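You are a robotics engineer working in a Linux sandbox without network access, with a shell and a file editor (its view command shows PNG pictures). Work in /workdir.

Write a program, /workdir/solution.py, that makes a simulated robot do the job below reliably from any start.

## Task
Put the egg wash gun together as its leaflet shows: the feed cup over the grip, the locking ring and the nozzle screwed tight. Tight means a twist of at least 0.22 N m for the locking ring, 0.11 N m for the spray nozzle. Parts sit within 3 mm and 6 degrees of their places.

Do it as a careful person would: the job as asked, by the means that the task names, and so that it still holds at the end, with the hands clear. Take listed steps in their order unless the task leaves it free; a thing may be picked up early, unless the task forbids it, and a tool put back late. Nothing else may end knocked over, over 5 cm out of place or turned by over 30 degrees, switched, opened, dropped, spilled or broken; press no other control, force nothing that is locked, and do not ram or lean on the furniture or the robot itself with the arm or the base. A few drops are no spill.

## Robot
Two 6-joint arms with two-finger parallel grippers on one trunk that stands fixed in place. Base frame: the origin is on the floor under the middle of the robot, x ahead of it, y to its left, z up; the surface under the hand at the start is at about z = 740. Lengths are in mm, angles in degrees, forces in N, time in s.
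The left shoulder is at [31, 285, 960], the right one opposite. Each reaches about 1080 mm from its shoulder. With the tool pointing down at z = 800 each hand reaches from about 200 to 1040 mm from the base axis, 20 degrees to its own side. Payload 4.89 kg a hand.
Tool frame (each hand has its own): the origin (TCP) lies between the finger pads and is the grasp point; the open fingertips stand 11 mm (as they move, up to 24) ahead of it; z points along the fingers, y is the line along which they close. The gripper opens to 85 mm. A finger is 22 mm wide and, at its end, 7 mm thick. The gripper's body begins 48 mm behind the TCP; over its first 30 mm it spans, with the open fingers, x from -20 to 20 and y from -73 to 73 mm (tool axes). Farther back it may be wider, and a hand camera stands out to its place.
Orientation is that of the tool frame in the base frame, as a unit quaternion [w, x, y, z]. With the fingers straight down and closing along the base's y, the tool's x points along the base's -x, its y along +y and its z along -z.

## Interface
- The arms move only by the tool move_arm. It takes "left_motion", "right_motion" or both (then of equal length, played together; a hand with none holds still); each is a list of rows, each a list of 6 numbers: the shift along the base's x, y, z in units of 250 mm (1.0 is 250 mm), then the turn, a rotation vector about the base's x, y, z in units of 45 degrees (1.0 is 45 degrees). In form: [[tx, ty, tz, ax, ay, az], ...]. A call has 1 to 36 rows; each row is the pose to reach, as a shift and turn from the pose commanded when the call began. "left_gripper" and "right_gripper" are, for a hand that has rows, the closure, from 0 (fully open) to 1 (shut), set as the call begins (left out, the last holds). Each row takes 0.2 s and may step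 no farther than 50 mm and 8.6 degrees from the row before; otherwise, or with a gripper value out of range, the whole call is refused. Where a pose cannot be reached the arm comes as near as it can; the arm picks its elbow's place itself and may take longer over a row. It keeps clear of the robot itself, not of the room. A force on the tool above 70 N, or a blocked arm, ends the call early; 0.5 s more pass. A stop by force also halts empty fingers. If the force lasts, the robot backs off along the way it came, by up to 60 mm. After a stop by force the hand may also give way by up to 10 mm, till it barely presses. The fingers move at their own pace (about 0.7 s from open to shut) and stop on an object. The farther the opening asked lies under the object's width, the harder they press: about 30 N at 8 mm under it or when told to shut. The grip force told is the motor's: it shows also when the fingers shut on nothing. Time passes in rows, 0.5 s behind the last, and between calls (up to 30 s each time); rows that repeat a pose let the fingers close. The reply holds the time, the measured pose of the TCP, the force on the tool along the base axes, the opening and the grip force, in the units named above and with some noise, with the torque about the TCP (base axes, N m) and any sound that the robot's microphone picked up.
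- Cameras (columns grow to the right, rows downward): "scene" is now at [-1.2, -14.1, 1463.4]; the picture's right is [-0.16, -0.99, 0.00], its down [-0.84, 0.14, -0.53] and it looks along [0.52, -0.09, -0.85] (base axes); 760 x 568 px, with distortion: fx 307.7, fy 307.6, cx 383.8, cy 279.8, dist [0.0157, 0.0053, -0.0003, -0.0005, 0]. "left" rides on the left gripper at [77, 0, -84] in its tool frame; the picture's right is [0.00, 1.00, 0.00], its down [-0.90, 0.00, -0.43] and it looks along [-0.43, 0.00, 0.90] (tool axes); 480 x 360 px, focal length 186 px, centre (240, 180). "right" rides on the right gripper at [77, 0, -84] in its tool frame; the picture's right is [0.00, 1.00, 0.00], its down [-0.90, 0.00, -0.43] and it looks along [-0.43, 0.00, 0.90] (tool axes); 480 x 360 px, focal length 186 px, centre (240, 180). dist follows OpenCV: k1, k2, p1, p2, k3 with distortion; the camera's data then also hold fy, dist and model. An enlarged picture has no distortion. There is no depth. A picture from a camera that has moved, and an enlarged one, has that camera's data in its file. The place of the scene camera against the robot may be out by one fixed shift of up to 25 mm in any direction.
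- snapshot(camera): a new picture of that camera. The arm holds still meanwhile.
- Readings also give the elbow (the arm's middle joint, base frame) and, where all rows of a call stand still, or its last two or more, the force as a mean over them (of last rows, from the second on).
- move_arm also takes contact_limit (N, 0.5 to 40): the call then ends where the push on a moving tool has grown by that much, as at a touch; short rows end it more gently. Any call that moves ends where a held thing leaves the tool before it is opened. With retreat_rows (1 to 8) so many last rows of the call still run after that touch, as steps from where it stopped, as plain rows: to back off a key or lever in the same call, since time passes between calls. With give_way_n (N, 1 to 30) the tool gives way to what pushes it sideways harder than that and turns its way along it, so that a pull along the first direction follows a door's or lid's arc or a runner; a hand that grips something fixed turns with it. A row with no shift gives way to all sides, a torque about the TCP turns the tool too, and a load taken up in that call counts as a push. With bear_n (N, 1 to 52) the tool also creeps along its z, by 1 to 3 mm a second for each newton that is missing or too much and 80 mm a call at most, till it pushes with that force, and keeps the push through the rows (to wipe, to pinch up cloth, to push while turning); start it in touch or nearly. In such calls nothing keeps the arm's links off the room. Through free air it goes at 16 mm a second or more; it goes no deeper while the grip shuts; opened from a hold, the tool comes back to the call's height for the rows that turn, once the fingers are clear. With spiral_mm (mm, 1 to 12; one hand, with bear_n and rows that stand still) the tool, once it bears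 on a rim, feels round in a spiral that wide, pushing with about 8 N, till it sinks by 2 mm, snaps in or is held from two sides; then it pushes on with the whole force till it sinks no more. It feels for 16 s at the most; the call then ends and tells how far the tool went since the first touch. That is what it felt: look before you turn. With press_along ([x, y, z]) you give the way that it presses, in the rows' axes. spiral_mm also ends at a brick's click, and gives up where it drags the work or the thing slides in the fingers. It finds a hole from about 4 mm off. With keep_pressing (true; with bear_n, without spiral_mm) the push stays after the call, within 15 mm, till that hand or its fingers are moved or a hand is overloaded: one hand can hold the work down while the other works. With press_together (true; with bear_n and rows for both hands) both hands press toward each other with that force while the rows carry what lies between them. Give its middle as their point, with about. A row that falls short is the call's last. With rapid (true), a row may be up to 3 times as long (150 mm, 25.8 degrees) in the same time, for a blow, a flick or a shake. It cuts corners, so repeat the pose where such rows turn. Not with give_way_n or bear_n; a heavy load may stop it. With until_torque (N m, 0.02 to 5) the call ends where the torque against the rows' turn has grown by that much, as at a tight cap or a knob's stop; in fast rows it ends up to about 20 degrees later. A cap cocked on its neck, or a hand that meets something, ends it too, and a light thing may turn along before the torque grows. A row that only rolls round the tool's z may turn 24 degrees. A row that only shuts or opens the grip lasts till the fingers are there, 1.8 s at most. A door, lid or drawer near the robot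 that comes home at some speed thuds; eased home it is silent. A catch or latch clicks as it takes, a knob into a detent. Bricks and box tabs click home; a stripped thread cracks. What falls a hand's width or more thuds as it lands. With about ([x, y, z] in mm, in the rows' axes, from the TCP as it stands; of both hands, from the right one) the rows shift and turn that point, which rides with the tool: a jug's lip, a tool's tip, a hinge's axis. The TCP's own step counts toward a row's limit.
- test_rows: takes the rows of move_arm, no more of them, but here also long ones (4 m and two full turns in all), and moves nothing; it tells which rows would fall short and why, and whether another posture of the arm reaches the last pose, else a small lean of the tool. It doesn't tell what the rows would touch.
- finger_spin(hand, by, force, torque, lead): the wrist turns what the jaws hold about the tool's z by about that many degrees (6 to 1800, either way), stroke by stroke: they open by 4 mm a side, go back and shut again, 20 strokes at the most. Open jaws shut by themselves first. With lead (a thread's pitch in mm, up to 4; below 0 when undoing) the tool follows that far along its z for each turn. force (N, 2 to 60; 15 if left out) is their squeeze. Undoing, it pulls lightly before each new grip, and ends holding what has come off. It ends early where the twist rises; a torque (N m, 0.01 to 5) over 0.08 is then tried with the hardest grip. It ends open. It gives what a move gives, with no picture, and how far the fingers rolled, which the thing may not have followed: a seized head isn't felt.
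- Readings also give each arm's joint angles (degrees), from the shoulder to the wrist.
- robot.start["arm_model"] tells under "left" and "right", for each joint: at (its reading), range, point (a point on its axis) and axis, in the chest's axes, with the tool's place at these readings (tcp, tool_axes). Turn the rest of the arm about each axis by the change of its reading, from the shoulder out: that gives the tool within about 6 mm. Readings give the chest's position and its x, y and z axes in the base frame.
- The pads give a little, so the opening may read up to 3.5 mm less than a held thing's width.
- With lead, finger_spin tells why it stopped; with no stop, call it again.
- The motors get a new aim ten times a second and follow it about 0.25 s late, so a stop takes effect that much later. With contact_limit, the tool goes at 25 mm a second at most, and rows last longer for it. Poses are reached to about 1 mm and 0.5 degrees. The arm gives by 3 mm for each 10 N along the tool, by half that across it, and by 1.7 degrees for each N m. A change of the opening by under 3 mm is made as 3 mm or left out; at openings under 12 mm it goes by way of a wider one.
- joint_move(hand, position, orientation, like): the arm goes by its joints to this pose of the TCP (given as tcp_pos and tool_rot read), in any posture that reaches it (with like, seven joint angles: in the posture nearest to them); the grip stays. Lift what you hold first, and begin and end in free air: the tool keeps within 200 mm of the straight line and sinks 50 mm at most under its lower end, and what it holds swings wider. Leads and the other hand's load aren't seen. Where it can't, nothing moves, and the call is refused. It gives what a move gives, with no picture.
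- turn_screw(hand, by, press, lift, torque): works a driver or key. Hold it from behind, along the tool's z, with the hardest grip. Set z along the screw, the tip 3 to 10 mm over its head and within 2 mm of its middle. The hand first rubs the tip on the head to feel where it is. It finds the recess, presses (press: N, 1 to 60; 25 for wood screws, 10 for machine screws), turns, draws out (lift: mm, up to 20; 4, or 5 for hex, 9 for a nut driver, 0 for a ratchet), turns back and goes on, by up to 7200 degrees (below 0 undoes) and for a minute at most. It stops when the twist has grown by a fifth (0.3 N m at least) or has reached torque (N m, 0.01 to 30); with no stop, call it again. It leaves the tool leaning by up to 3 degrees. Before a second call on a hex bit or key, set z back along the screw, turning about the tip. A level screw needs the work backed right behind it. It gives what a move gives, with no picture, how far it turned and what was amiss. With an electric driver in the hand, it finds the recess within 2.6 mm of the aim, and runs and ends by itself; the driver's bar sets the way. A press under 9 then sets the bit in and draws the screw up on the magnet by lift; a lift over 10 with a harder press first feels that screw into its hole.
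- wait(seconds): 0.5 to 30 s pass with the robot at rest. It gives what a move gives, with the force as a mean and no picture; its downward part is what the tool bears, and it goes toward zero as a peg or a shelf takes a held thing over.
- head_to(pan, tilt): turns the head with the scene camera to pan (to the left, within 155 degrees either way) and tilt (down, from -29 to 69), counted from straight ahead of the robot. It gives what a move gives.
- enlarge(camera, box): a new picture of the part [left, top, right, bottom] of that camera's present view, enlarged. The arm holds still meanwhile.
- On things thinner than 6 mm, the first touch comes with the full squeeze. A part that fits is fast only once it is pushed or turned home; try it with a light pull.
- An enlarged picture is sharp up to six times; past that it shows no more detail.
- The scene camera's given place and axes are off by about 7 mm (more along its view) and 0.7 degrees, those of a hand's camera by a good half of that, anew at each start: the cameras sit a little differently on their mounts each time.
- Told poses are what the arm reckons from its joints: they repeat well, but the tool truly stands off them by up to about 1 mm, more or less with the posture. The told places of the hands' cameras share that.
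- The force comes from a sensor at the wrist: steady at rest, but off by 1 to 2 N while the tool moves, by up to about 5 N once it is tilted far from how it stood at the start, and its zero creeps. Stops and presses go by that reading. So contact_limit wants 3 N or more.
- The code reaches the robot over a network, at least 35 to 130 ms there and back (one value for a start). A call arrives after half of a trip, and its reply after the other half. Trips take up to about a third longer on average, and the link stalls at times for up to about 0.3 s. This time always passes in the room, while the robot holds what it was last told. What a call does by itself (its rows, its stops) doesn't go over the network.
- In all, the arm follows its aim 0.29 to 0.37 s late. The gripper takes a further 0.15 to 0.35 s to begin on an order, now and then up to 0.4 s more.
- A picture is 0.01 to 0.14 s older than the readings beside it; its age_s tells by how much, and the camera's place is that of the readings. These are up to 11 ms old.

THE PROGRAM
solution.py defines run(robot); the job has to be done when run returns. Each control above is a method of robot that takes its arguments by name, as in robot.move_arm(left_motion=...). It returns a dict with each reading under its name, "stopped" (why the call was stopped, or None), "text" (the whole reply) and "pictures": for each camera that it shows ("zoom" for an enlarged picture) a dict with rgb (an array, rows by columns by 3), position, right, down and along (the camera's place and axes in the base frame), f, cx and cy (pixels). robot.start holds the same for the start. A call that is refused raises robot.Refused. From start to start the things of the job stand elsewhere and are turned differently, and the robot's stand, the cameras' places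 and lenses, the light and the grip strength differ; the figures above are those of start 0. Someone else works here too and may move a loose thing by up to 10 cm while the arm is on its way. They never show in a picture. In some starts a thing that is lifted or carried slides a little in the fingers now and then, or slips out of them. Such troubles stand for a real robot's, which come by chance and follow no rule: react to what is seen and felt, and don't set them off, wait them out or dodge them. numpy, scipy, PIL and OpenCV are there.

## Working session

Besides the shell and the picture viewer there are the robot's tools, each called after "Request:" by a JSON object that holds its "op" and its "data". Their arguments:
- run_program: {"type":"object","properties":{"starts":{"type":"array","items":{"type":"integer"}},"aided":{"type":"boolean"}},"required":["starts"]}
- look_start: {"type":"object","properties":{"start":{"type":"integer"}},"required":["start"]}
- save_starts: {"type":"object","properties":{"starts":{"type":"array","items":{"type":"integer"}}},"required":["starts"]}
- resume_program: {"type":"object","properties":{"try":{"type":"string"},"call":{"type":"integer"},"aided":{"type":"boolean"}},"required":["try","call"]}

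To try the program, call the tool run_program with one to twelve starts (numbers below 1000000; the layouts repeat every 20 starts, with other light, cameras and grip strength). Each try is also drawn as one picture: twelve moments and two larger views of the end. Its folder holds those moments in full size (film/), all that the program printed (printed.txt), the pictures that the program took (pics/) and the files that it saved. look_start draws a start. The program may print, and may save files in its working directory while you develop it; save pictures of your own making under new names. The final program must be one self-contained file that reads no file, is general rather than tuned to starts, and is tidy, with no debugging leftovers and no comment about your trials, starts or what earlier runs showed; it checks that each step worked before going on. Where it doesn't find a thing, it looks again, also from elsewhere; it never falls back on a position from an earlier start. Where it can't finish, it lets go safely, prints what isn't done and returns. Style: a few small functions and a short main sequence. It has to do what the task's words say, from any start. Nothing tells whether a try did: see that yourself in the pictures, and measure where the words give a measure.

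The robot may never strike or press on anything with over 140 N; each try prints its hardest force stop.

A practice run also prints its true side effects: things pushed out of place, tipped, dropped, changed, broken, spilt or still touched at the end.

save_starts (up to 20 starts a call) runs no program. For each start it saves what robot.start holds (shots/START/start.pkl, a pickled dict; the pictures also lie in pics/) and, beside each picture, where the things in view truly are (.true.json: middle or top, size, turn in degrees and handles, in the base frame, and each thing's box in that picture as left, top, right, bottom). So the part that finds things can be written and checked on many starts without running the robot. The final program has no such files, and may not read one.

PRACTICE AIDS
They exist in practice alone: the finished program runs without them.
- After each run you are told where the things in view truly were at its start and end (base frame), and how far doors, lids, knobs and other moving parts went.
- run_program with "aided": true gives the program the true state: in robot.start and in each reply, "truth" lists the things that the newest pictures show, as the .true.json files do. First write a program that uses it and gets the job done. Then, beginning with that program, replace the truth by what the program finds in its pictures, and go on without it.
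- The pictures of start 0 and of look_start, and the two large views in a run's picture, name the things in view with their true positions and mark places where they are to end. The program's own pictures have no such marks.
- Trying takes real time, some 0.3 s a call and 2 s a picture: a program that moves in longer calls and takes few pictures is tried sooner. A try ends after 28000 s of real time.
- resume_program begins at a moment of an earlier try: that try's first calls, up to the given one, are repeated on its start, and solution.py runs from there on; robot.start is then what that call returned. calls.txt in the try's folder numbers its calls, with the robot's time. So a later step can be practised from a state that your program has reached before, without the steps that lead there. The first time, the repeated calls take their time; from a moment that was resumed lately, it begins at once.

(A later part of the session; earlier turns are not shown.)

```bash
cd /workdir; cat build.sh; wc -l dev/*.py; cat dev/p1_geometry.py dev/p2_vision.py
```

```text
cd /workdir/dev
cat p1_geometry.py p2_vision.py p3_hand.py p4_bench.py p5_job.py dbg.py > ../solution.py
cd ..; python3 -c "import solution"
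    57 dev/base0.py
    29 dev/cal1.py
    29 dev/cal2.py
    10 dev/d0.py
    35 dev/d1.py
    58 dev/d2.py
    17 dev/d3.py
    55 dev/dbg.py
    28 dev/e1.py
    38 dev/e2.py
    29 dev/e3.py
    22 dev/e4.py
    13 dev/e5.py
    46 dev/geo.py
     9 dev/m1.py
   245 dev/p1_geometry.py
   184 dev/p2_vision.py
   172 dev/p3_hand.py
   176 dev/p4_bench.py
   275 dev/p5_job.py
    12 dev/r0.py
    24 dev/r1.py
    29 dev/r10.py
    15 dev/r11.py
    14 dev/r2.py
    11 dev/r3.py
     9 dev/r4.py
    16 dev/r5.py
     5 dev/r6.py
    22 dev/r7.py
    15 dev/r8.py
    25 dev/r9.py
     8 dev/t1.py
    19 dev/t2.py
     8 dev/t3.py
   107 dev/vis.py
    92 dev/x1.py
    20 dev/x2.py
    20 dev/x3.py
    25 dev/x4.py
    21 dev/x5.py
    18 dev/y1.py
  2062 total
"""Puts the egg wash gun together: piston, spring, barrel, ring, cup, valve, nozzle.

Lengths are in mm, angles in degrees, and poses are 4 x 4 matrices in the base frame.
Things are found and measured by fitting the edges of simple solid models to the pictures.
"""
from collections import namedtuple
from contextlib import suppress
from functools import lru_cache

import cv2
import numpy as np
from numpy.linalg import inv, norm
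from scipy.optimize import least_squares
from scipy.spatial.transform import Rotation

TABLE = 740.0


# ---------------------------------------------------------------- poses and shapes

def frame(shift=(0, 0, 0), turn=(0, 0, 0)):
    pose = np.eye(4)
    pose[:3, :3] = Rotation.from_rotvec(turn, degrees=True).as_matrix()
    pose[:3, 3] = shift
    return pose


def at(x=0, y=0, z=0, yaw=0):
    return frame((x, y, z), (0, 0, yaw))


def apply(pose, points):
    return np.asarray(points, float) @ pose[:3, :3].T + pose[:3, 3]


def unit(v):
    return v / np.maximum(norm(v, axis=-1, keepdims=True), 1e-9)


def wrap(angle):
    return (angle + 180) % 360 - 180


def bearing(v):
    return np.degrees(np.arctan2(v[1], v[0]))


def turn_of(pose):
    return Rotation.from_matrix(pose[:3, :3]).as_rotvec(degrees=True)


def pitched(angle):
    return frame(turn=(0, angle, 0))


def spun(pose, point, yaw):
    """The pose turned about the upright through the point."""
    return at(*point, yaw) @ frame(-point) @ pose


def lifted(pose, height):
    return at(z=max(0, height - pose[2, 3])) @ pose


def tool_at(point, yaw):
    """Fingers down; at yaw 0 the camera is on the robot's side."""
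    return at(*point, yaw) @ pitched(180)


def yaw_of(pose):
    return bearing(pose[:2, 0])


def ramp(value, low, high):
    return np.clip((value - low) / (high - low), 0, 1)


def grid(span, step, axes=((1, 0, 0), (0, 1, 0))):
    steps = np.arange(-(span // step), span // step + 1) * step
    return np.stack(np.meshgrid(*[steps] * len(axes)), -1).reshape(-1, len(axes)) @ np.array(axes, float)


# A shape is a tuple of solids.
Solid = namedtuple("Solid", "z0 z1 r0 r1 sides x y half_width hole")


def rod(z0, z1, r0, r1=None, sides=0, hole=False):
    """A round or hexagonal piece on the z axis, with radii r0 below and r1 above."""
    return Solid(z0, z1, r0, r0 if r1 is None else r1, sides, 0, 0, 0, hole)


def block(x0, x1, width, z0, z1, y=0):
    return Solid(z0, z1, (x1 - x0) / 2, (x1 - x0) / 2, 4, (x0 + x1) / 2, y, width / 2, False)


def raised(shape, dz):
    return tuple(s._replace(z0=s.z0 + dz, z1=s.z1 + dz) for s in shape)


def distance(shape, points):
    """About how far the points lie outside the shape; negative inside it."""
    outer = inner = np.inf
    for s in shape:
        x, y, z = np.abs(points[..., 0] - s.x), np.abs(points[..., 1] - s.y), points[..., 2]
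        r = s.r0 if s.r0 == s.r1 else s.r0 + (s.r1 - s.r0) * ramp(z, s.z0, s.z1)
        if s.sides == 4:
            side = np.maximum(x - r, y - s.half_width)
        else:
            side = (np.maximum(x, x / 2 + y * 0.866) if s.sides == 6 else np.hypot(x, y)) - r
        ends = np.maximum(s.z0 - z, z - s.z1)
        if s.hole:
            inner = np.minimum(inner, np.maximum(side, ends - 0.4))
        else:
            outer = np.minimum(outer, np.maximum(side, ends))
    return np.maximum(outer, -inner)


def edges_of(shape, step, eye=None):
    """Points on the shape's edges, and on its silhouette from the eye, with their directions."""
    starts, ends = [], []
    for s in shape:
        if s.sides == 4:
            corners = np.array([(1, 1), (-1, 1), (-1, -1), (1, -1)]) * (1, s.half_width / s.r0)
        else:
            n = s.sides or max(12, int(6.3 * max(s.r0, s.r1) / step))
            a = (np.arange(n) + 0.5) * 2 * np.pi / n
            corners = np.c_[np.cos(a), np.sin(a)] / np.cos(np.pi / n)

        def rims(c):
            return [np.c_[c * r + (s.x, s.y), np.full(len(c), z)] for z, r in ((s.z0, s.r0), (s.z1, s.r1))]

        starts += rims(corners)
        ends += rims(np.roll(corners, 1, 0))
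        if not s.sides and eye is not None:
            cosine = (s.r0 + (s.r1 - s.r0) * (eye[2] - s.z0) / (s.z1 - s.z0)) / norm(eye[:2])
            if abs(cosine) >= 1 or s.hole:
                continue
            a = np.arctan2(eye[1], eye[0]) + np.arccos(cosine) * np.array([1, -1])
            corners = np.c_[np.cos(a), np.sin(a)]
        starts.append(rims(corners)[0])
        ends.append(rims(corners)[1])
    starts, spans = np.vstack(starts), np.vstack(ends) - np.vstack(starts)
    counts = np.maximum(1, norm(spans, axis=1) / step).astype(int)
    line = np.repeat(np.arange(len(counts)), counts)
    share = np.concatenate([(np.arange(n) + 0.5) / n for n in counts])
    points = starts[line] + spans[line] * share[:, None]
    keep = np.sort(np.unique(points.round(1), axis=0, return_index=True)[1])
    return points[keep], unit(spans[line][keep])


@lru_cache(None)
def rims_of(shape):
    return edges_of(shape, 4)[0]


@lru_cache(None)
def bulk_of(shape):
    """Points that fill the shape."""
    rims = rims_of(shape)
    axes = [np.arange(low, high, 6) for low, high in zip(rims.min(0), rims.max(0))]
    points = np.stack(np.meshgrid(*axes), -1).reshape(-1, 3)
    return np.vstack([rims, points[distance(shape, points) <= 0]])


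def top_of(shape):
    return max(s.z1 for s in shape)


def size_of(shape):
    return np.ptp(rims_of(shape), axis=0).max()


def middle_of(shape):
    return (rims_of(shape).min(0) + rims_of(shape).max(0)) / 2


def outline(shape, pose, eye, step, others=()):
    """The edges that show from the eye, in the shape's frame. Other (shape, pose) may hide some."""
    eye = apply(inv(pose), eye)
    points, ways = edges_of(shape, step, eye)
    rays = points[:, None] + unit(eye - points)[:, None] * np.geomspace(0.3, 130, 44)[:, None]
    shows = (distance(shape, points) < 0.3) & (distance(shape, rays).min(1) > -0.08)
    for other, other_pose in others:
        shows[shows] = distance(other, apply(inv(other_pose) @ pose, rays[shows, 6:])).min(1) > -0.08
    return points[shows], ways[shows]


# ---------------------------------------------------------------- the things of the job

MOUTH = (rod(91.9, 92, 19.4), rod(91.9, 92, 12.96, sides=6, hole=True))
HEAD = (rod(72, 77, 31), rod(77, 79, 31, 29), rod(79, 91, 20), rod(91, 92, 20, 19.4),
        rod(89.5, 92, 11.3, 12.96, sides=6, hole=True), rod(73, 89.5, 11.3, sides=6, hole=True))
BODY = HEAD + (block(-35, 35, 65, 1, 72), block(35, 125, 31, 10, 46), block(40, 74, 13, 46, 57),
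               block(125, 157, 57, 0, 72))
EYE = (rod(16.4, 33.1, 15.05), rod(16.4, 33.1, 9.3, sides=6, hole=True), block(13, 33.3, 15.2, 18, 31.5))
STEEL = (-0.13, -0.2, 0)

Thing = namedtuple("Thing", [
    "name", "shape",
    "tone",  # its colour against the wood, see View.tones
    "period",  # of its yaw; 15 if it is round
    "hold",  # when it stands: x and z of the fingertips, and its width between them
    "waist",  # when it lies: z of the fingers' middle, and its width between them
    "loose", "seat",  # its height on the gun when it is let go, and in the end
    "pitch", "twist",  # of its thread, in mm and N m
], defaults=(15,) + (None,) * 6)

GUN = Thing("gun", BODY, (-0.7, 0.25, -0.15), period=360)
LEAFLET = Thing("leaflet", (block(0, 7, 420, 0, 306),), (-0.17, -0.22, 0.15), period=360)
PISTON = Thing("piston", (rod(0, 4.4, 10), rod(4.4, 50.4, 4), rod(50.4, 52.5, 4, 2.85)),
               STEEL, hold=(0, 32, 8), waist=(42, 8), loose=66.2, seat=66.2)
SPRING = Thing("spring", (rod(0, 20, 7.2), rod(0, 20, 5.8, hole=True)),
               STEEL, hold=(0, 7, 14.4), waist=(19, 14.4), loose=86, seat=70.6)
BARREL = Thing("pump barrel", (rod(0, 15.5, 11, sides=6), rod(15.5, 19.8, 17), rod(19.8, 38.7, 12),
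                               rod(38.7, 57.8, 9.05, sides=6), rod(57.8, 59.3, 9.05, 7.75, sides=6),
                               rod(59.3, 71.2, 7.75), rod(71.2, 72.2, 7.75, 6.8), rod(68.3, 72.2, 5.3, hole=True)),
               (0.3, 0.7, -0.2), period=60, hold=(0, 41.5, 18), waist=(34, 24), loose=76.5, seat=76.5)
RING = Thing("locking ring", (rod(0, 20.4, 24.9), rod(20.4, 21.6, 24.9, 23.85),
                              rod(18, 21.6, 12.6, hole=True), rod(0, 18, 20.3, hole=True)),
             (-0.14, -0.24, -0.28), hold=(0, 6, 49.8), loose=85.7, seat=79.5, pitch=2, twist=0.22)
CUP = Thing("feed cup", EYE + (block(33.3, 42, 49, 0.5, 49.5), block(42, 102, 46, 2, 48)),
            (-0.55, -0.7, -0.1), period=360, hold=(66, 14, 49), loose=99, seat=99.5)
VALVE = Thing("swirl valve", (rod(0, 4.3, 3.9), rod(4.3, 14.6, 6.4), rod(14.6, 16.8, 6.4, 4.6)),
              (0.8, -0.05, -0.16), hold=(0, 6.5, 12.8), waist=(17, 12.8), loose=144.3, seat=144.3)
NOZZLE = Thing("spray nozzle", (rod(0, 23.4, 13.8), rod(23.4, 35.8, 13.8, 2.9),
                                rod(0, 1.5, 9.8, 8, hole=True), rod(1.5, 24, 8, hole=True)),
               STEEL, hold=(0, 12, 27.8), waist=(14, 27.8), loose=143, seat=138.5, pitch=1.5, twist=0.11)
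PARTS = (PISTON, SPRING, BARREL, RING, CUP, VALVE, NOZZLE)


def lies(pose):
    return abs(pose[2, 2]) < 0.7


@lru_cache(None)
def standing(thing):
    return [at(yaw=yaw) for yaw in range(0, thing.period if thing.period > 15 else 1, 6)]


@lru_cache(None)
def lying(thing):
    """The poses in which it rests on its side."""
    rims = rims_of(tuple(s for s in thing.shape if not s.hole))
    side = max((pitched(tilt) for tilt in range(85, 105)), key=lambda pose: apply(pose, rims - rims.mean(0))[:, 2].min())
    return [at(z=-apply(side, rims)[:, 2].min(), yaw=yaw) @ side for yaw in range(0, 360, 15)]


# ---------------------------------------------------------------- fitting models to pictures

class View:
    """A picture without distortion, and the pose of its camera."""

    def __init__(self, picture, mount=np.eye(4), shift=(0, 0, 0)):
        self.rgb, self.f = picture["rgb"], picture["f"]
        self.centre = np.array([picture["cx"], picture["cy"]]) - 0.5
        self.middle = np.array(self.rgb.shape[1::-1]) / 2
        self.told = np.eye(4)
        self.told[:3] = np.c_[picture["right"], picture["down"], picture["along"], picture["position"]]
        self.pose = frame(shift) @ self.told @ mount
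        self.eye = self.pose[:3, 3]
        self.image = cv2.GaussianBlur(np.sqrt(self.rgb.astype(np.float32) / 255 + 0.02), (0, 0), 0.8)

    def pixels(self, points):
        q = apply(inv(self.pose), points)
        return q[..., :2] / q[..., 2:] * self.f + self.centre

    def ground(self, uv, z):
        """The point at height z that this pixel shows."""
        ray = self.pose[:3, :3] @ np.r_[(uv - self.centre) / self.f, 1]
        return self.eye + ray * (z - self.eye[2]) / ray[2]

    def trace(self, pose, points, ways):
        """Where edge points lie in the picture, and their normals there."""
        uv = self.pixels(apply(pose, points))
        return uv, unit(self.pixels(apply(pose, points + 0.1 * ways)) - uv)[:, ::-1] * (1, -1)

    def scale(self, point):
        """Pixels per mm at that point."""
        return self.f / apply(inv(self.pose), point)[2]

    def shows(self, uv):
        return ((uv > 2) & (uv < 2 * self.middle - 3)).all(-1)

    def sample(self, uv, image=None):
        return cv2.remap(self.image if image is None else image, uv.astype(np.float32), None,
                         cv2.INTER_LINEAR, borderMode=cv2.BORDER_REPLICATE)

    def corners(self, shape, pose):
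        """For each solid, the polygon that it covers in the picture, in eighths of a pixel."""
        points = (self.pixels(apply(pose, rims_of((s,)))) for s in shape if not s.hole)
        return [cv2.convexHull(np.int32(uv * 8))[:, 0] for uv in points]

    def tones(self, window, known=()):
        """Each pixel's log R/G, log G/B and brightness against its surroundings; 0 on known (shape, pose)."""
        free = np.ones(self.rgb.shape[:2], np.uint8)
        for shape, pose in known:
            for polygon in self.corners(shape, pose):
                cv2.fillConvexPoly(free, polygon, 0, shift=3)
        free = cv2.erode(free, np.ones((9, 9)))[..., None]
        logs = np.log(cv2.GaussianBlur(self.rgb.astype(np.float32), (0, 0), 1) + 10)
        tones = logs @ np.float32([[1, 0, 0.11], [-1, 1, 0.11], [0, -1, 0.11]])
        tones = (tones - np.median(tones[free[..., 0] > 0], 0)) * free
        small = np.uint8(np.clip(tones[2::4, 2::4] * 200 + 128.5, 0, 255))
        around = cv2.medianBlur(small, int(window * self.scale(self.ground(self.middle, TABLE)) / 4) | 1)
        return (tones - (cv2.resize(np.float32(around), free.shape[1::-1]) - 128) / 200) * free

    def contrast(self, uv, normals, floor):
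        """How clearly the picture changes across these edge points and not along them, from 0 to 1."""
        across, along = (norm(self.sample(uv + way) - self.sample(uv - way), axis=2)
                         for way in (normals, normals[:, ::-1] * (1, -1)))
        return np.maximum(across - 2 * along, 0) / (across + floor)

    def nearest_edges(self, uv, normals, reach):
        """How far along each normal the picture has an edge, and how sure that is."""
        t = np.arange(-reach - 1, reach + 1.01, 0.5)
        profile = self.sample(uv[:, None] + normals[:, None] * t[:, None])
        slope, t = norm(profile[:, 2:] - profile[:, :-2], axis=2), t[2:-2]
        before, peak, after = slope[:, :-2], slope[:, 1:-1], slope[:, 2:]
        merit = np.where((peak >= before) & (peak > after), np.sqrt(peak) * np.exp(-(t / reach) ** 2), 0)
        i = np.arange(len(uv)), merit.argmax(1)
        offset = t[i[1]] + 0.25 * (before[i] - after[i]) / np.minimum(before[i] - 2 * peak[i] + after[i], -1e-6)
        weight = np.where((merit[i] > 0) & self.shows(uv), np.minimum(peak[i] / 0.04, 1) ** 2, 0)
        return np.where(weight > 0, offset, 0), weight


def search(view, shape, poses, shifts, step, others=()):
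    """The one of these poses, at one of these shifts, whose outline lies best on edges."""
    best = (-1, poses[0])
    for pose in poses:
        points, ways = outline(shape, pose, view.eye, max(step, 1.5), others)
        if len(points) < 8:
            continue
        pick = np.linspace(0, len(points) - 1, min(len(points), 150)).astype(int)
        normals = view.trace(pose, points[pick], ways[pick])[1] * max(1, 0.6 * step * view.scale(pose[:3, 3]))
        scores = view.contrast(view.pixels(apply(pose, points[pick]) + shifts[:, None]), normals, 0.05).mean(1)
        if scores.max() > best[0]:
            best = (scores.max(), frame(shifts[scores.argmax()]) @ pose)
    return best[1]


def refine(view, shape, pose, slack, others=(), axes=np.eye(4)):
    """Draws the outline onto the nearest edges. slack tells how far it may shift along and turn about the axes."""
    free = np.flatnonzero(slack)
    stiffness = np.diag((2 / np.array(slack, float)[free]) ** 2)
    pivot = frame(pose[:3, 3] - axes[:3, 3]) @ axes

    def moved(values):
        change = np.zeros(6)
        change[free] = values
        return pivot @ frame(change[:3], change[3:]) @ inv(pivot) @ pose

    x = np.zeros(len(free))
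    for reach in (5, 4, 3, 2, 2):
        points, ways = outline(shape, moved(x), view.eye, max(0.6, 3 / view.scale(pose[:3, 3])), others)
        if len(points) < 8:
            break
        uv, normals = view.trace(moved(x), points, ways)
        offset, sure = view.nearest_edges(uv, normals, reach)
        slopes = np.array([((view.pixels(apply(moved(x + 0.01 * e), points)) - uv) * normals).sum(1) / 0.01
                           for e in np.eye(len(x))]).T
        dx = np.zeros(len(x))
        for _ in range(5):
            weighted = slopes.T * sure / (1 + ((slopes @ dx - offset) * 3 / reach) ** 2) ** 2
            dx = np.linalg.solve(weighted @ slopes + stiffness, weighted @ offset - stiffness @ x)
        x += dx
    return moved(x)


def match(view, shape, pose, others=()):
    """How much of the outline lies on edges, from 0 to 1."""
    scale = view.scale(pose[:3, 3])
    uv, normals = view.trace(pose, *outline(shape, pose, view.eye, max(0.6, 3 / scale), others))
    shows = view.shows(uv)
    if shows.sum() < max(8, len(uv) / 4):
        return 0
    near = uv + normals * np.linspace(-1, 1, 5)[:, None, None] * max(0.7, 0.4 * scale)
    return view.contrast(near, normals * max(1, 0.3 * scale), 0.01).max(0)[shows].mean()


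def best_of(fits):
    return max(fits, key=lambda fit: fit[0], default=(0, None))


def fit(view, shape, pose, span, turn, others=()):
    """Fits a shape that rests within span mm and turn degrees of the pose: (match, pose)."""
    step, turn_step = max(0.8, span / 14), max(3, turn / 12)
    turned = [spun(pose, apply(pose, middle_of(shape)), yaw) for yaw in grid(turn, turn_step, [[1]])[:, 0]]
    poses = [refine(view, shape, start, (3, 3, 0, 0, 0, min(turn, turn_step)), others)
             for start in (pose, search(view, shape, turned, grid(span, step), step, others))]
    exact, blocks = (tuple(s for s in shape if (s.sides == 4) == kind) for kind in (False, True))
    if exact and blocks:  # the blocks' edges are rounded, so the other pieces have the last word
        poses = [refine(view, exact, pose, (1, 1, 0, 0, 0, 1.5), [*others, (blocks, pose)]) for pose in poses]
    return best_of((match(view, shape, pose, others), pose) for pose in poses)


def overlay(view, evidence, shape, pose):
    """Slides the shape's silhouette to where it best covers the evidence: (score, pose)."""
    polygons = view.corners(shape, pose)
    band = int(8 * view.scale(pose[:3, 3])) + 1
    low, high = np.vstack(polygons).min(0) // 8 - band, np.vstack(polygons).max(0) // 8 + band + 1
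    mask = np.zeros((high - low)[::-1], np.float32)
    for polygon in polygons:
        cv2.fillConvexPoly(mask, np.int32(polygon - low * 8), 1, shift=3)
    reach = int(0.4 * max(mask.shape))
    patch = cv2.getRectSubPix(evidence, (high - low + 2 * reach).tolist(), ((low + high - 1) / 2).tolist())
    surplus = cv2.matchTemplate(patch, 2 * mask - cv2.dilate(mask, np.ones((2 * band + 1,) * 2)), cv2.TM_CCORR)
    scores = np.sqrt(np.maximum(surplus / mask.sum(), 0)) * cv2.matchTemplate(patch, mask, cv2.TM_CCOEFF_NORMED)
    _, score, _, corner = cv2.minMaxLoc(scores)
    middle = apply(pose, middle_of(shape))
    return score, frame(view.ground(view.pixels(middle) + corner - reach, middle[2]) - middle) @ pose


def spot(view, tones, thing, rests, count=4):
    """Where the thing may lie in one of these resting poses, by colour and silhouette: [(score, pose)]."""
    strength, along = norm(tones, axis=2) + 1e-6, tones @ np.float32(unit(np.array(thing.tone)))
    alike = np.float32(ramp(along, 0, norm(thing.tone)) * ramp(along / strength, 0.6, 0.9))
    evidence = np.float32(alike + (1 - alike) * ramp(strength, 0.04, 0.16) / 2)
    middle = middle_of(thing.shape)
    size = np.median(np.ptp(rims_of(thing.shape), axis=0)) * view.scale(view.ground(view.middle, TABLE)) / 3.5
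    blobs = cv2.GaussianBlur(alike, (0, 0), size) - cv2.GaussianBlur(alike, (0, 0), 2.5 * size)
    peaks = np.argwhere((blobs > 0.07) & (blobs == cv2.dilate(blobs, np.ones((int(5 * size) | 1,) * 2))))
    found = []
    for peak in sorted(peaks, key=lambda p: -blobs[tuple(p)]):
        point = view.ground(peak[::-1], TABLE + apply(rests[0], middle)[2])
        if 200 < point[0] < 1000 and abs(point[1]) < 460 and len(found) < count:
            poses = [at(*(point - apply(rest, middle))[:2], TABLE) @ rest for rest in rests]
            pose = best_of(overlay(view, evidence, thing.shape, pose) for pose in poses)[1]
            found.append(overlay(view, evidence, thing.shape, pose))
    return found
```

```bash
cd /workdir; cat dev/p3_hand.py dev/p4_bench.py
```

```text
# ---------------------------------------------------------------- the hands

class Failed(Exception):
    """A step did not work."""


CAMERA = np.array([[0, -0.902, -0.431, 77], [1, 0, 0, 0], [0, -0.431, 0.902, -84], [0, 0, 0, 1]])
WRIST = (block(-20, 20, 80, -100, -48), rod(-200, -98, 38), rod(-300, -200, 50),
         block(-55, -30, 36, -123, -83), block(35, 99, 44, -120, -83))


def fingertips(opening):
    """How far the fingertips stand ahead of the TCP."""
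    return 24.3 - 13.3 * (max(opening - 5, 0) / 80) ** 2.2


def fingers(opening):
    """The shape of the fingers and their links, in the tool frame."""
    tip, side = fingertips(opening), opening / 2
    return tuple(solid for way in (1, -1) for solid in (
        block(-11, 11, 7, tip - 38, tip, way * (side + 3.5)), block(-11, 11, 8, tip - 38, tip - 6, way * (side + 10)),
        block(-17, 17, 30, tip - 62, tip - 40, way * (side + 18)),
        block(-20, 20, 20, -95, tip - 62, way * (55 + opening / 10))))


class Hand:
    """One arm with its gripper and its camera."""

    def __init__(self, robot, name):
        self.robot, self.name = robot, name
        self.side = 1 if name == "left" else -1
        self.shoulder = np.add(robot.start["arm_model"][name]["point"][0], robot.start["chest position"])
        self.mount = np.eye(4)  # the camera's true pose against its told one
        self.load, self.held = None, None  # the part in the fingers, and its pose in the tool frame
        self.asked = 85  # the opening that was asked for
        self.mishaps = 0
        self.read(robot.start)

    def read(self, reply):
        w, x, y, z = reply[self.name + "_tool_rot"]
        self.pose = frame(reply[self.name + "_tcp_pos"], Rotation.from_quat([x, y, z, w]).as_rotvec(True))
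        self.opening = reply[self.name + "_opening"]
        return reply

    def holds(self):
        return self.opening > self.asked + 2

    def wrist(self, point, z):
        """For a tool at this point with this z: the axes of the two joints before the last, and where they meet."""
        out = (point - 242 * z - self.shoulder)[:2]
        across = at(yaw=bearing(out) + self.side * np.degrees(np.arcsin(134 / max(norm(out), 150))))[:3, 1]
        outward = unit(np.cross(z, across))
        return across, outward, point - 242 * z - 100 * outward

    def roll(self, tool):
        """The angle of the last joint."""
        outward = self.wrist(tool[:3, 3], tool[:3, 2])[1]
        return np.degrees(np.arctan2(np.cross(outward, tool[:3, 0]) @ tool[:3, 2], -outward @ tool[:3, 0]))

    def rolled(self, point, z=(0, 0, -1), roll=0):
        """The tool's pose at this point with this z and this angle of the last joint."""
        tool, z = frame(point), unit(np.array(z, float))
        x = -self.wrist(tool[:3, 3], z)[1]
        tool[:3, :3] = np.c_[x, np.cross(z, x), z]
        return tool @ at(yaw=-roll)

    def reaches(self, tool):
        across, _, joint = self.wrist(tool[:3, 3], tool[:3, 2])
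        out, up = np.cross(joint - self.shoulder, across)[2], (joint - self.shoulder)[2]
        from_other = norm((apply(tool, (0, 0, -242)) - self.shoulder * (1, -1, 1))[:2])
        return (out > 90 and np.hypot(out, up) < 795 and from_other > 330
                and abs(across @ tool[:3, 2]) < 0.85 and abs(self.roll(tool)) < 171)

    def gap(self, tool, opening, points):
        """How far the hand at this pose stays from the points and from the table."""
        across, _, joint = self.wrist(tool[:3, 3], tool[:3, 2])
        housings = joint + np.outer((0, 127), self.side * across)
        return min(distance(WRIST + fingers(opening), apply(inv(tool), points)).min(),
                   distance(self.load.shape, apply(inv(tool @ self.held), points)).min() if self.load else np.inf,
                   norm(points[::5, None] - housings, axis=2).min() - 70,
                   apply(tool, rims_of(WRIST))[:, 2].min() - TABLE - 5, joint[2] - TABLE - 80)

    def path(self, start, goal, step=40):
        """Poses along a straight line, with the last joint kept within its range."""
        ends = [np.r_[tool[:3, 3], tool[:3, 2], self.roll(tool)] for tool in (start, goal)]

        def line(n):
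            return [self.rolled(s[:3], s[3:6], s[6]) for s in np.linspace(*ends, n + 1)]

        rough = line(10)
        turn = max(norm(turn_of(b @ inv(a))) for a, b in zip(rough, rough[1:])) * 10
        return line(int(max(norm(goal[:3, 3] - start[:3, 3]) / step, turn / 7.5)) + 1)[1:]

    def play(self, poses, **options):
        """Plays the poses; returns why the arm stopped, if it did."""
        for first in range(0, len(poses), 20):
            batch = poses[first:first + 20] + [poses[first:first + 20][-1]] * 2
            rows = [[*(p - self.pose)[:3, 3] / 250, *turn_of(p @ inv(self.pose)) / 45] for p in batch]
            reply = self.read(self.robot.move_arm(**{self.name + "_motion": np.array(rows).tolist()}, **options))
            if norm((self.pose - batch[-1])[:3, 3]) > 3 and not reply["stopped"]: note("   off", self.name, self.pose, batch[-1], "roll", self.roll(batch[-1]), len(batch))  # dev
            if reply["stopped"] or norm((self.pose - batch[-1])[:3, 3]) > 15:
                return reply["stopped"] or "the arm fell short"
        return None

    def move(self, *goals, step=40):
        poses = [self.pose]
        for goal in goals:
            if np.abs(goal - poses[-1]).max() > 1e-3:
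                poses += self.path(poses[-1], goal, step) + [goal]
        stopped = self.play(poses[1:])
        if stopped:
            raise Failed(stopped)

    def feel(self, goal, step=5):
        """Goes slowly to the goal, or until it touches something."""
        return self.play(self.path(self.pose, goal, step), contact_limit=6)

    def rise(self, height, step=15):
        self.move(at(z=height) @ self.pose, step=step)

    def travel(self, goal, height):
        """Up to this height, across, and down to the goal."""
        self.move(lifted(self.pose, height), lifted(goal, height), goal)

    def grip(self, opening):
        self.asked = float(np.clip(opening, 0, 85))
        self.play([self.pose], **{self.name + "_gripper": 1 - self.asked / 85})

    def look(self, point, size):
        """An enlarged picture whose height spans about this size around the point."""
        q = apply(inv(self.pose @ CAMERA @ self.mount), point)
        half = np.array([4, 3]) * np.clip(round(186 * size / q[2] / 6), 10, 60)
        middle = np.clip(np.round((240, 180) + 186 * q[:2] / q[2]), half, (480, 360) - half)
        reply = self.robot.enlarge(camera=self.name, box=[int(v) for v in (*middle - half, *middle + half)])
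        view = View(reply["pictures"]["zoom"], self.mount)
        view.tool = view.told @ inv(CAMERA)
        view.hand = [(fingers(self.opening), view.tool)] + ([(self.load.shape, view.tool @ self.held)] if self.load else [])
        return view

    def calibrate(self, gun):
        """Finds how the camera sits on the hand from several views of the gun's mouth."""
        mouth, sights = apply(gun, (0, 0, 92)), []
        for roll, height, back in ((0, 200, -30), (-70, 200, -70), (-70, 70, 0), (-25, 70, -30), (25, 70, 0),
                                   (70, 70, -30), (70, 150, -70), (35, 200, 10)):
            self.move(self.within_reach(self.rolled(mouth + (0, 0, height), roll=roll) @ at(back)))
            view = self.look(mouth, 80)
            poses = [frame(unit(view.eye - mouth) * depth) @ gun for depth in range(-18, 19, 3)]
            pose = refine(view, MOUTH, search(view, MOUTH, poses, grid(18, 0.8), 0.8), (5, 5, 5, 0, 0, 3))
            note("cal", self.name, match(view, MOUTH, pose), pose)  # dev
            if match(view, MOUTH, pose) > 0.6:
                sights.append((view.told, apply(inv(view.pose) @ pose, (0, 0, 92))))

        def errors(x):
            pairs = [(apply(inv(told @ frame(x[:3], x[3:6])), (*x[6:], mouth[2])), seen) for told, seen in sights]
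            misses = [(*(e[:2] - s[:2] * e[2] / s[2]), 0.3 * (e[2] - s[2])) for e, s in pairs]
            return np.r_[np.ravel(misses), 0.2 * x[3:6]]

        best = least_squares(errors, np.r_[np.zeros(6), mouth[:2]], loss="cauchy", f_scale=0.3)
        note("mount", best.x, np.abs(best.fun).max())  # dev
        if np.sum(norm(best.fun[:-3].reshape(-1, 3), axis=1) < 0.6) < 6:
            raise Failed("the views of the gun's mouth did not agree")
        self.mount = frame(best.x[:3], best.x[3:6])

    def within_reach(self, tool):
        """The pose, or the nearest one that the arm reaches on the line to its shoulder."""
        way = np.r_[unit((tool[:3, 3] - self.shoulder)[:2]), 0]
        for shift in sorted(range(-300, 200, 10), key=abs):
            if self.reaches(frame(way * shift) @ tool):
                return frame(way * shift) @ tool
        raise Failed("a place is out of reach")


# ---------------------------------------------------------------- finding things

HIGH = TABLE + 330  # from this height on a hand clears everything
RASTER = [(x, y, TABLE) for y, way in ((300, 1), (100, -1), (-100, 1), (-300, -1)) for x in (280, 440, 600, 760)[::way]]
SEEN = 0.43  # the least match of a thing that is searched for
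THERE = 0.3  # the least match of a thing whose place is known


def attempt(step, tries, mend):
    """Tries the step so many times, and mends things in between."""
    for count in range(1, tries + 1):
        try:
            if count > 1:
                mend()
            return step(count > 1)
        except Failed as error:
            note("FAILED", error)  # dev
            if count == tries:
                raise


def find_leaflet(view):
    """The pose of the leaflet in the head camera's picture, or None."""
    rests = [at(yaw=yaw) @ pitched(30) for yaw in range(-60, 70, 4)]
    score, pose = best_of(spot(view, view.tones(1200), LEAFLET, rests))
    note("leaflet", score)  # dev
    if score < 0.45:
        return None
    middle = apply(pose, middle_of(LEAFLET.shape))
    poses = [frame(unit(view.eye - middle) * depth) @ spun(pose, middle, yaw)
             for yaw in range(-10, 11, 2) for depth in range(-30, 31, 15)]
    pose = refine(view, LEAFLET.shape, search(view, LEAFLET.shape, poses, grid(28, 4), 5), (20, 20, 20, 0, 0, 5))
    return frame(view.ground(view.pixels(pose[:3, 3]), TABLE) - pose[:3, 3]) @ pose


class Bench:
    """The two hands, and what is known of the things on the table."""

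    def __init__(self, robot):
        self.robot = robot
        self.hands = Hand(robot, "left"), Hand(robot, "right")
        self.busy = self.hands[0]  # the hand that last took a part
        self.places = {}  # the poses of the things on the table
        self.built = {}  # the heights of the parts on the gun
        self.handled = set()  # the parts that may have been tipped over
        self.spots = []  # points that are known to be on the table

    def shape_of(self, thing):
        if thing is not GUN or not self.built:
            return thing.shape
        whole = sum((raised(part.shape, height) for part, height in self.built.items()), BODY)
        return tuple(s for s in whole if not s.hole)

    def model_of(self, thing):
        """The shape to look for: the gun's mouth shows until the barrel covers it."""
        return self.shape_of(thing) if BARREL in self.built else thing.shape

    def known(self, *but):
        return [(self.shape_of(thing), pose) for thing, pose in self.places.items() if thing not in but]

    def cloud(self, *but):
        return np.vstack([apply(pose, bulk_of(shape)) for shape, pose in self.known(*but)] + [(0, 0, 0)])

    def park(self, hand):
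        rest = tool_at((330, hand.side * 620, HIGH + 30), 0)
        if norm(hand.pose - rest) > 10:
            hand.travel(rest, rest[2, 3])

    def go(self, hand, goal):
        """Takes the hand over everything to the goal, or to as low above it as there is room."""
        self.park(self.hands[hand is self.hands[0]])
        cloud = self.cloud()

        def lowest(poses_at, height):
            while height < HIGH + 30 and any(hand.gap(pose, hand.opening, cloud) < 12 for pose in poses_at(height)):
                height += 20
            return height

        goal = lifted(goal, lowest(lambda z: [lifted(goal, z)], goal[2, 3]))
        above = lifted(goal, TABLE + top_of(self.shape_of(GUN)) + 35)
        least = max(above[2, 3], hand.pose[2, 3])
        hand.travel(above, lowest(lambda z: hand.path(lifted(hand.pose, z), lifted(goal, z)), least))
        if above[2, 3] > goal[2, 3] and hand.feel(goal):
            raise Failed("the hand met something on its way down")

    def view(self, point, size, height=HIGH, yaw=None, hand=None):
        """A picture of the point from above; with a yaw, one that looks aslant in that direction."""
        hand = hand or max(self.hands, key=lambda hand: (hand.load is not None, hand.side * point[1]))
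        over = (*point[:2], min(height, HIGH))
        roll, back = (0, 0) if yaw is None else (np.clip(hand.roll(tool_at(over, yaw)), -160, 160), 70)
        self.go(hand, hand.within_reach(hand.rolled(over, roll=roll) @ at(back)))
        return hand.look(point, size)

    def free_spot(self, part):
        cloud = self.cloud(part)[:, :2]
        return max(self.spots, key=lambda spot: min(norm(cloud - spot, axis=1).min(), 160) - norm(spot - (480, 0)) / 10)

    def survey(self):
        """Finds the leaflet and the gun, calibrates the hands' cameras, and finds the parts."""
        for hand in self.hands:
            self.park(hand)
        for pan, tilt in ((0, 48), (15, 42), (-15, 54)):
            self.robot.head_to(pan=pan, tilt=tilt)
            box = [0, 0, *self.robot.start["pictures"]["scene"]["rgb"].shape[1::-1]]
            view = View(self.robot.enlarge(camera="scene", box=box)["pictures"]["zoom"])
            leaflet = find_leaflet(view)
            if leaflet is not None:
                self.places[LEAFLET] = leaflet
                break
        guns = spot(view, view.tones(600, self.known()), GUN, standing(GUN))
        note("scene leaflet", leaflet, truth(LEAFLET), "gun", [(round(g[0], 2), fmt(g[1])) for g in guns])  # dev
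        if leaflet is not None:
            self.confirm(LEAFLET, leaflet, 60)
        if guns:
            self.places[GUN] = best_of(guns)[1]
        self.find(GUN, moved=True)
        for hand in self.hands:
            attempt(lambda again: self.calibrate(hand), 3, lambda: self.find(GUN))
        self.sweep(PARTS)
        middles = [apply(pose, middle_of(shape))[:2] for shape, pose in self.known(LEAFLET)]
        self.spots = [(0.8 * a + 0.2 * b, (a + b) / 2)[i] for a in middles for b in middles for i in (0, 1) if a is not b]

    def calibrate(self, hand):
        self.view(apply(self.places[GUN], (0, 0, 92)), 300, hand=hand)
        hand.calibrate(self.places[GUN])

    def find(self, thing, moved=False):
        """Looks for the thing where it last was, then around there, then everywhere."""
        last = self.places.pop(thing, None)
        if last is not None and (moved or not self.confirm(thing, last)):
            self.sweep([thing], [apply(last, middle_of(thing.shape))], 360)
        if thing not in self.places:
            self.sweep([thing])
        if thing not in self.places:
            raise Failed(f"the {thing.name} was not found")

    def sweep(self, things, points=RASTER, size=260):
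        """Looks for the things around these points."""
        candidates, tried = [], []
        for point in points:
            view = self.view(point, size)
            tones = view.tones(200, self.known() + view.hand)
            for thing in things:
                may_lie = thing is NOZZLE or thing.waist and thing in self.handled
                for rests in (standing(thing), lying(thing)) if may_lie else (standing(thing),):
                    candidates += [(score, thing, pose) for score, pose in spot(view, tones, thing, rests)]
        for score, thing, pose in sorted(candidates, key=lambda c: -c[0]):
            middle = apply(pose, middle_of(thing.shape))
            taken = any(distance(shape, apply(inv(place), middle)) < 8 for shape, place in self.known())
            again = any(kind == (thing, lies(pose)) and norm(point - middle) < 5 for kind, point in tried)
            if thing not in self.places and score > 0.12 and not taken and not again and len(tried) < 20:
                tried.append(((thing, lies(pose)), middle))
                note("candidate", thing, score)  # dev
                with suppress(Failed):
                    self.confirm(thing, pose)

    def confirm(self, thing, pose, span=14):
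        """Takes a close look whether the thing is at about this pose, and notes where it is."""
        shape = self.model_of(thing)
        size = size_of(shape) + 60

        def look(pose, turn, yaw=None):
            view = self.view(apply(pose, middle_of(shape)), size, TABLE + max(150, size), yaw)
            score, pose = fit(view, shape, pose, span, turn, self.known(thing) + view.hand)
            note("confirm", thing, score, pose, truth(thing)); shot("confirm " + thing.name, view, shape, pose); keep("confirm", thing, view, pose)  # dev
            return score, pose

        score, pose = look(pose, 90 if lies(pose) else {15: 0, 60: 30}.get(thing.period, 15))
        if lies(pose) and score > THERE:
            ends = (spun(pose, apply(pose, middle_of(shape)), yaw) for yaw in (0, 180))
            score, pose = best_of(look(end, 12, bearing(end[:2, 2])) for end in ends)
        if score > SEEN:
            self.places[thing] = pose
        return score > SEEN
```

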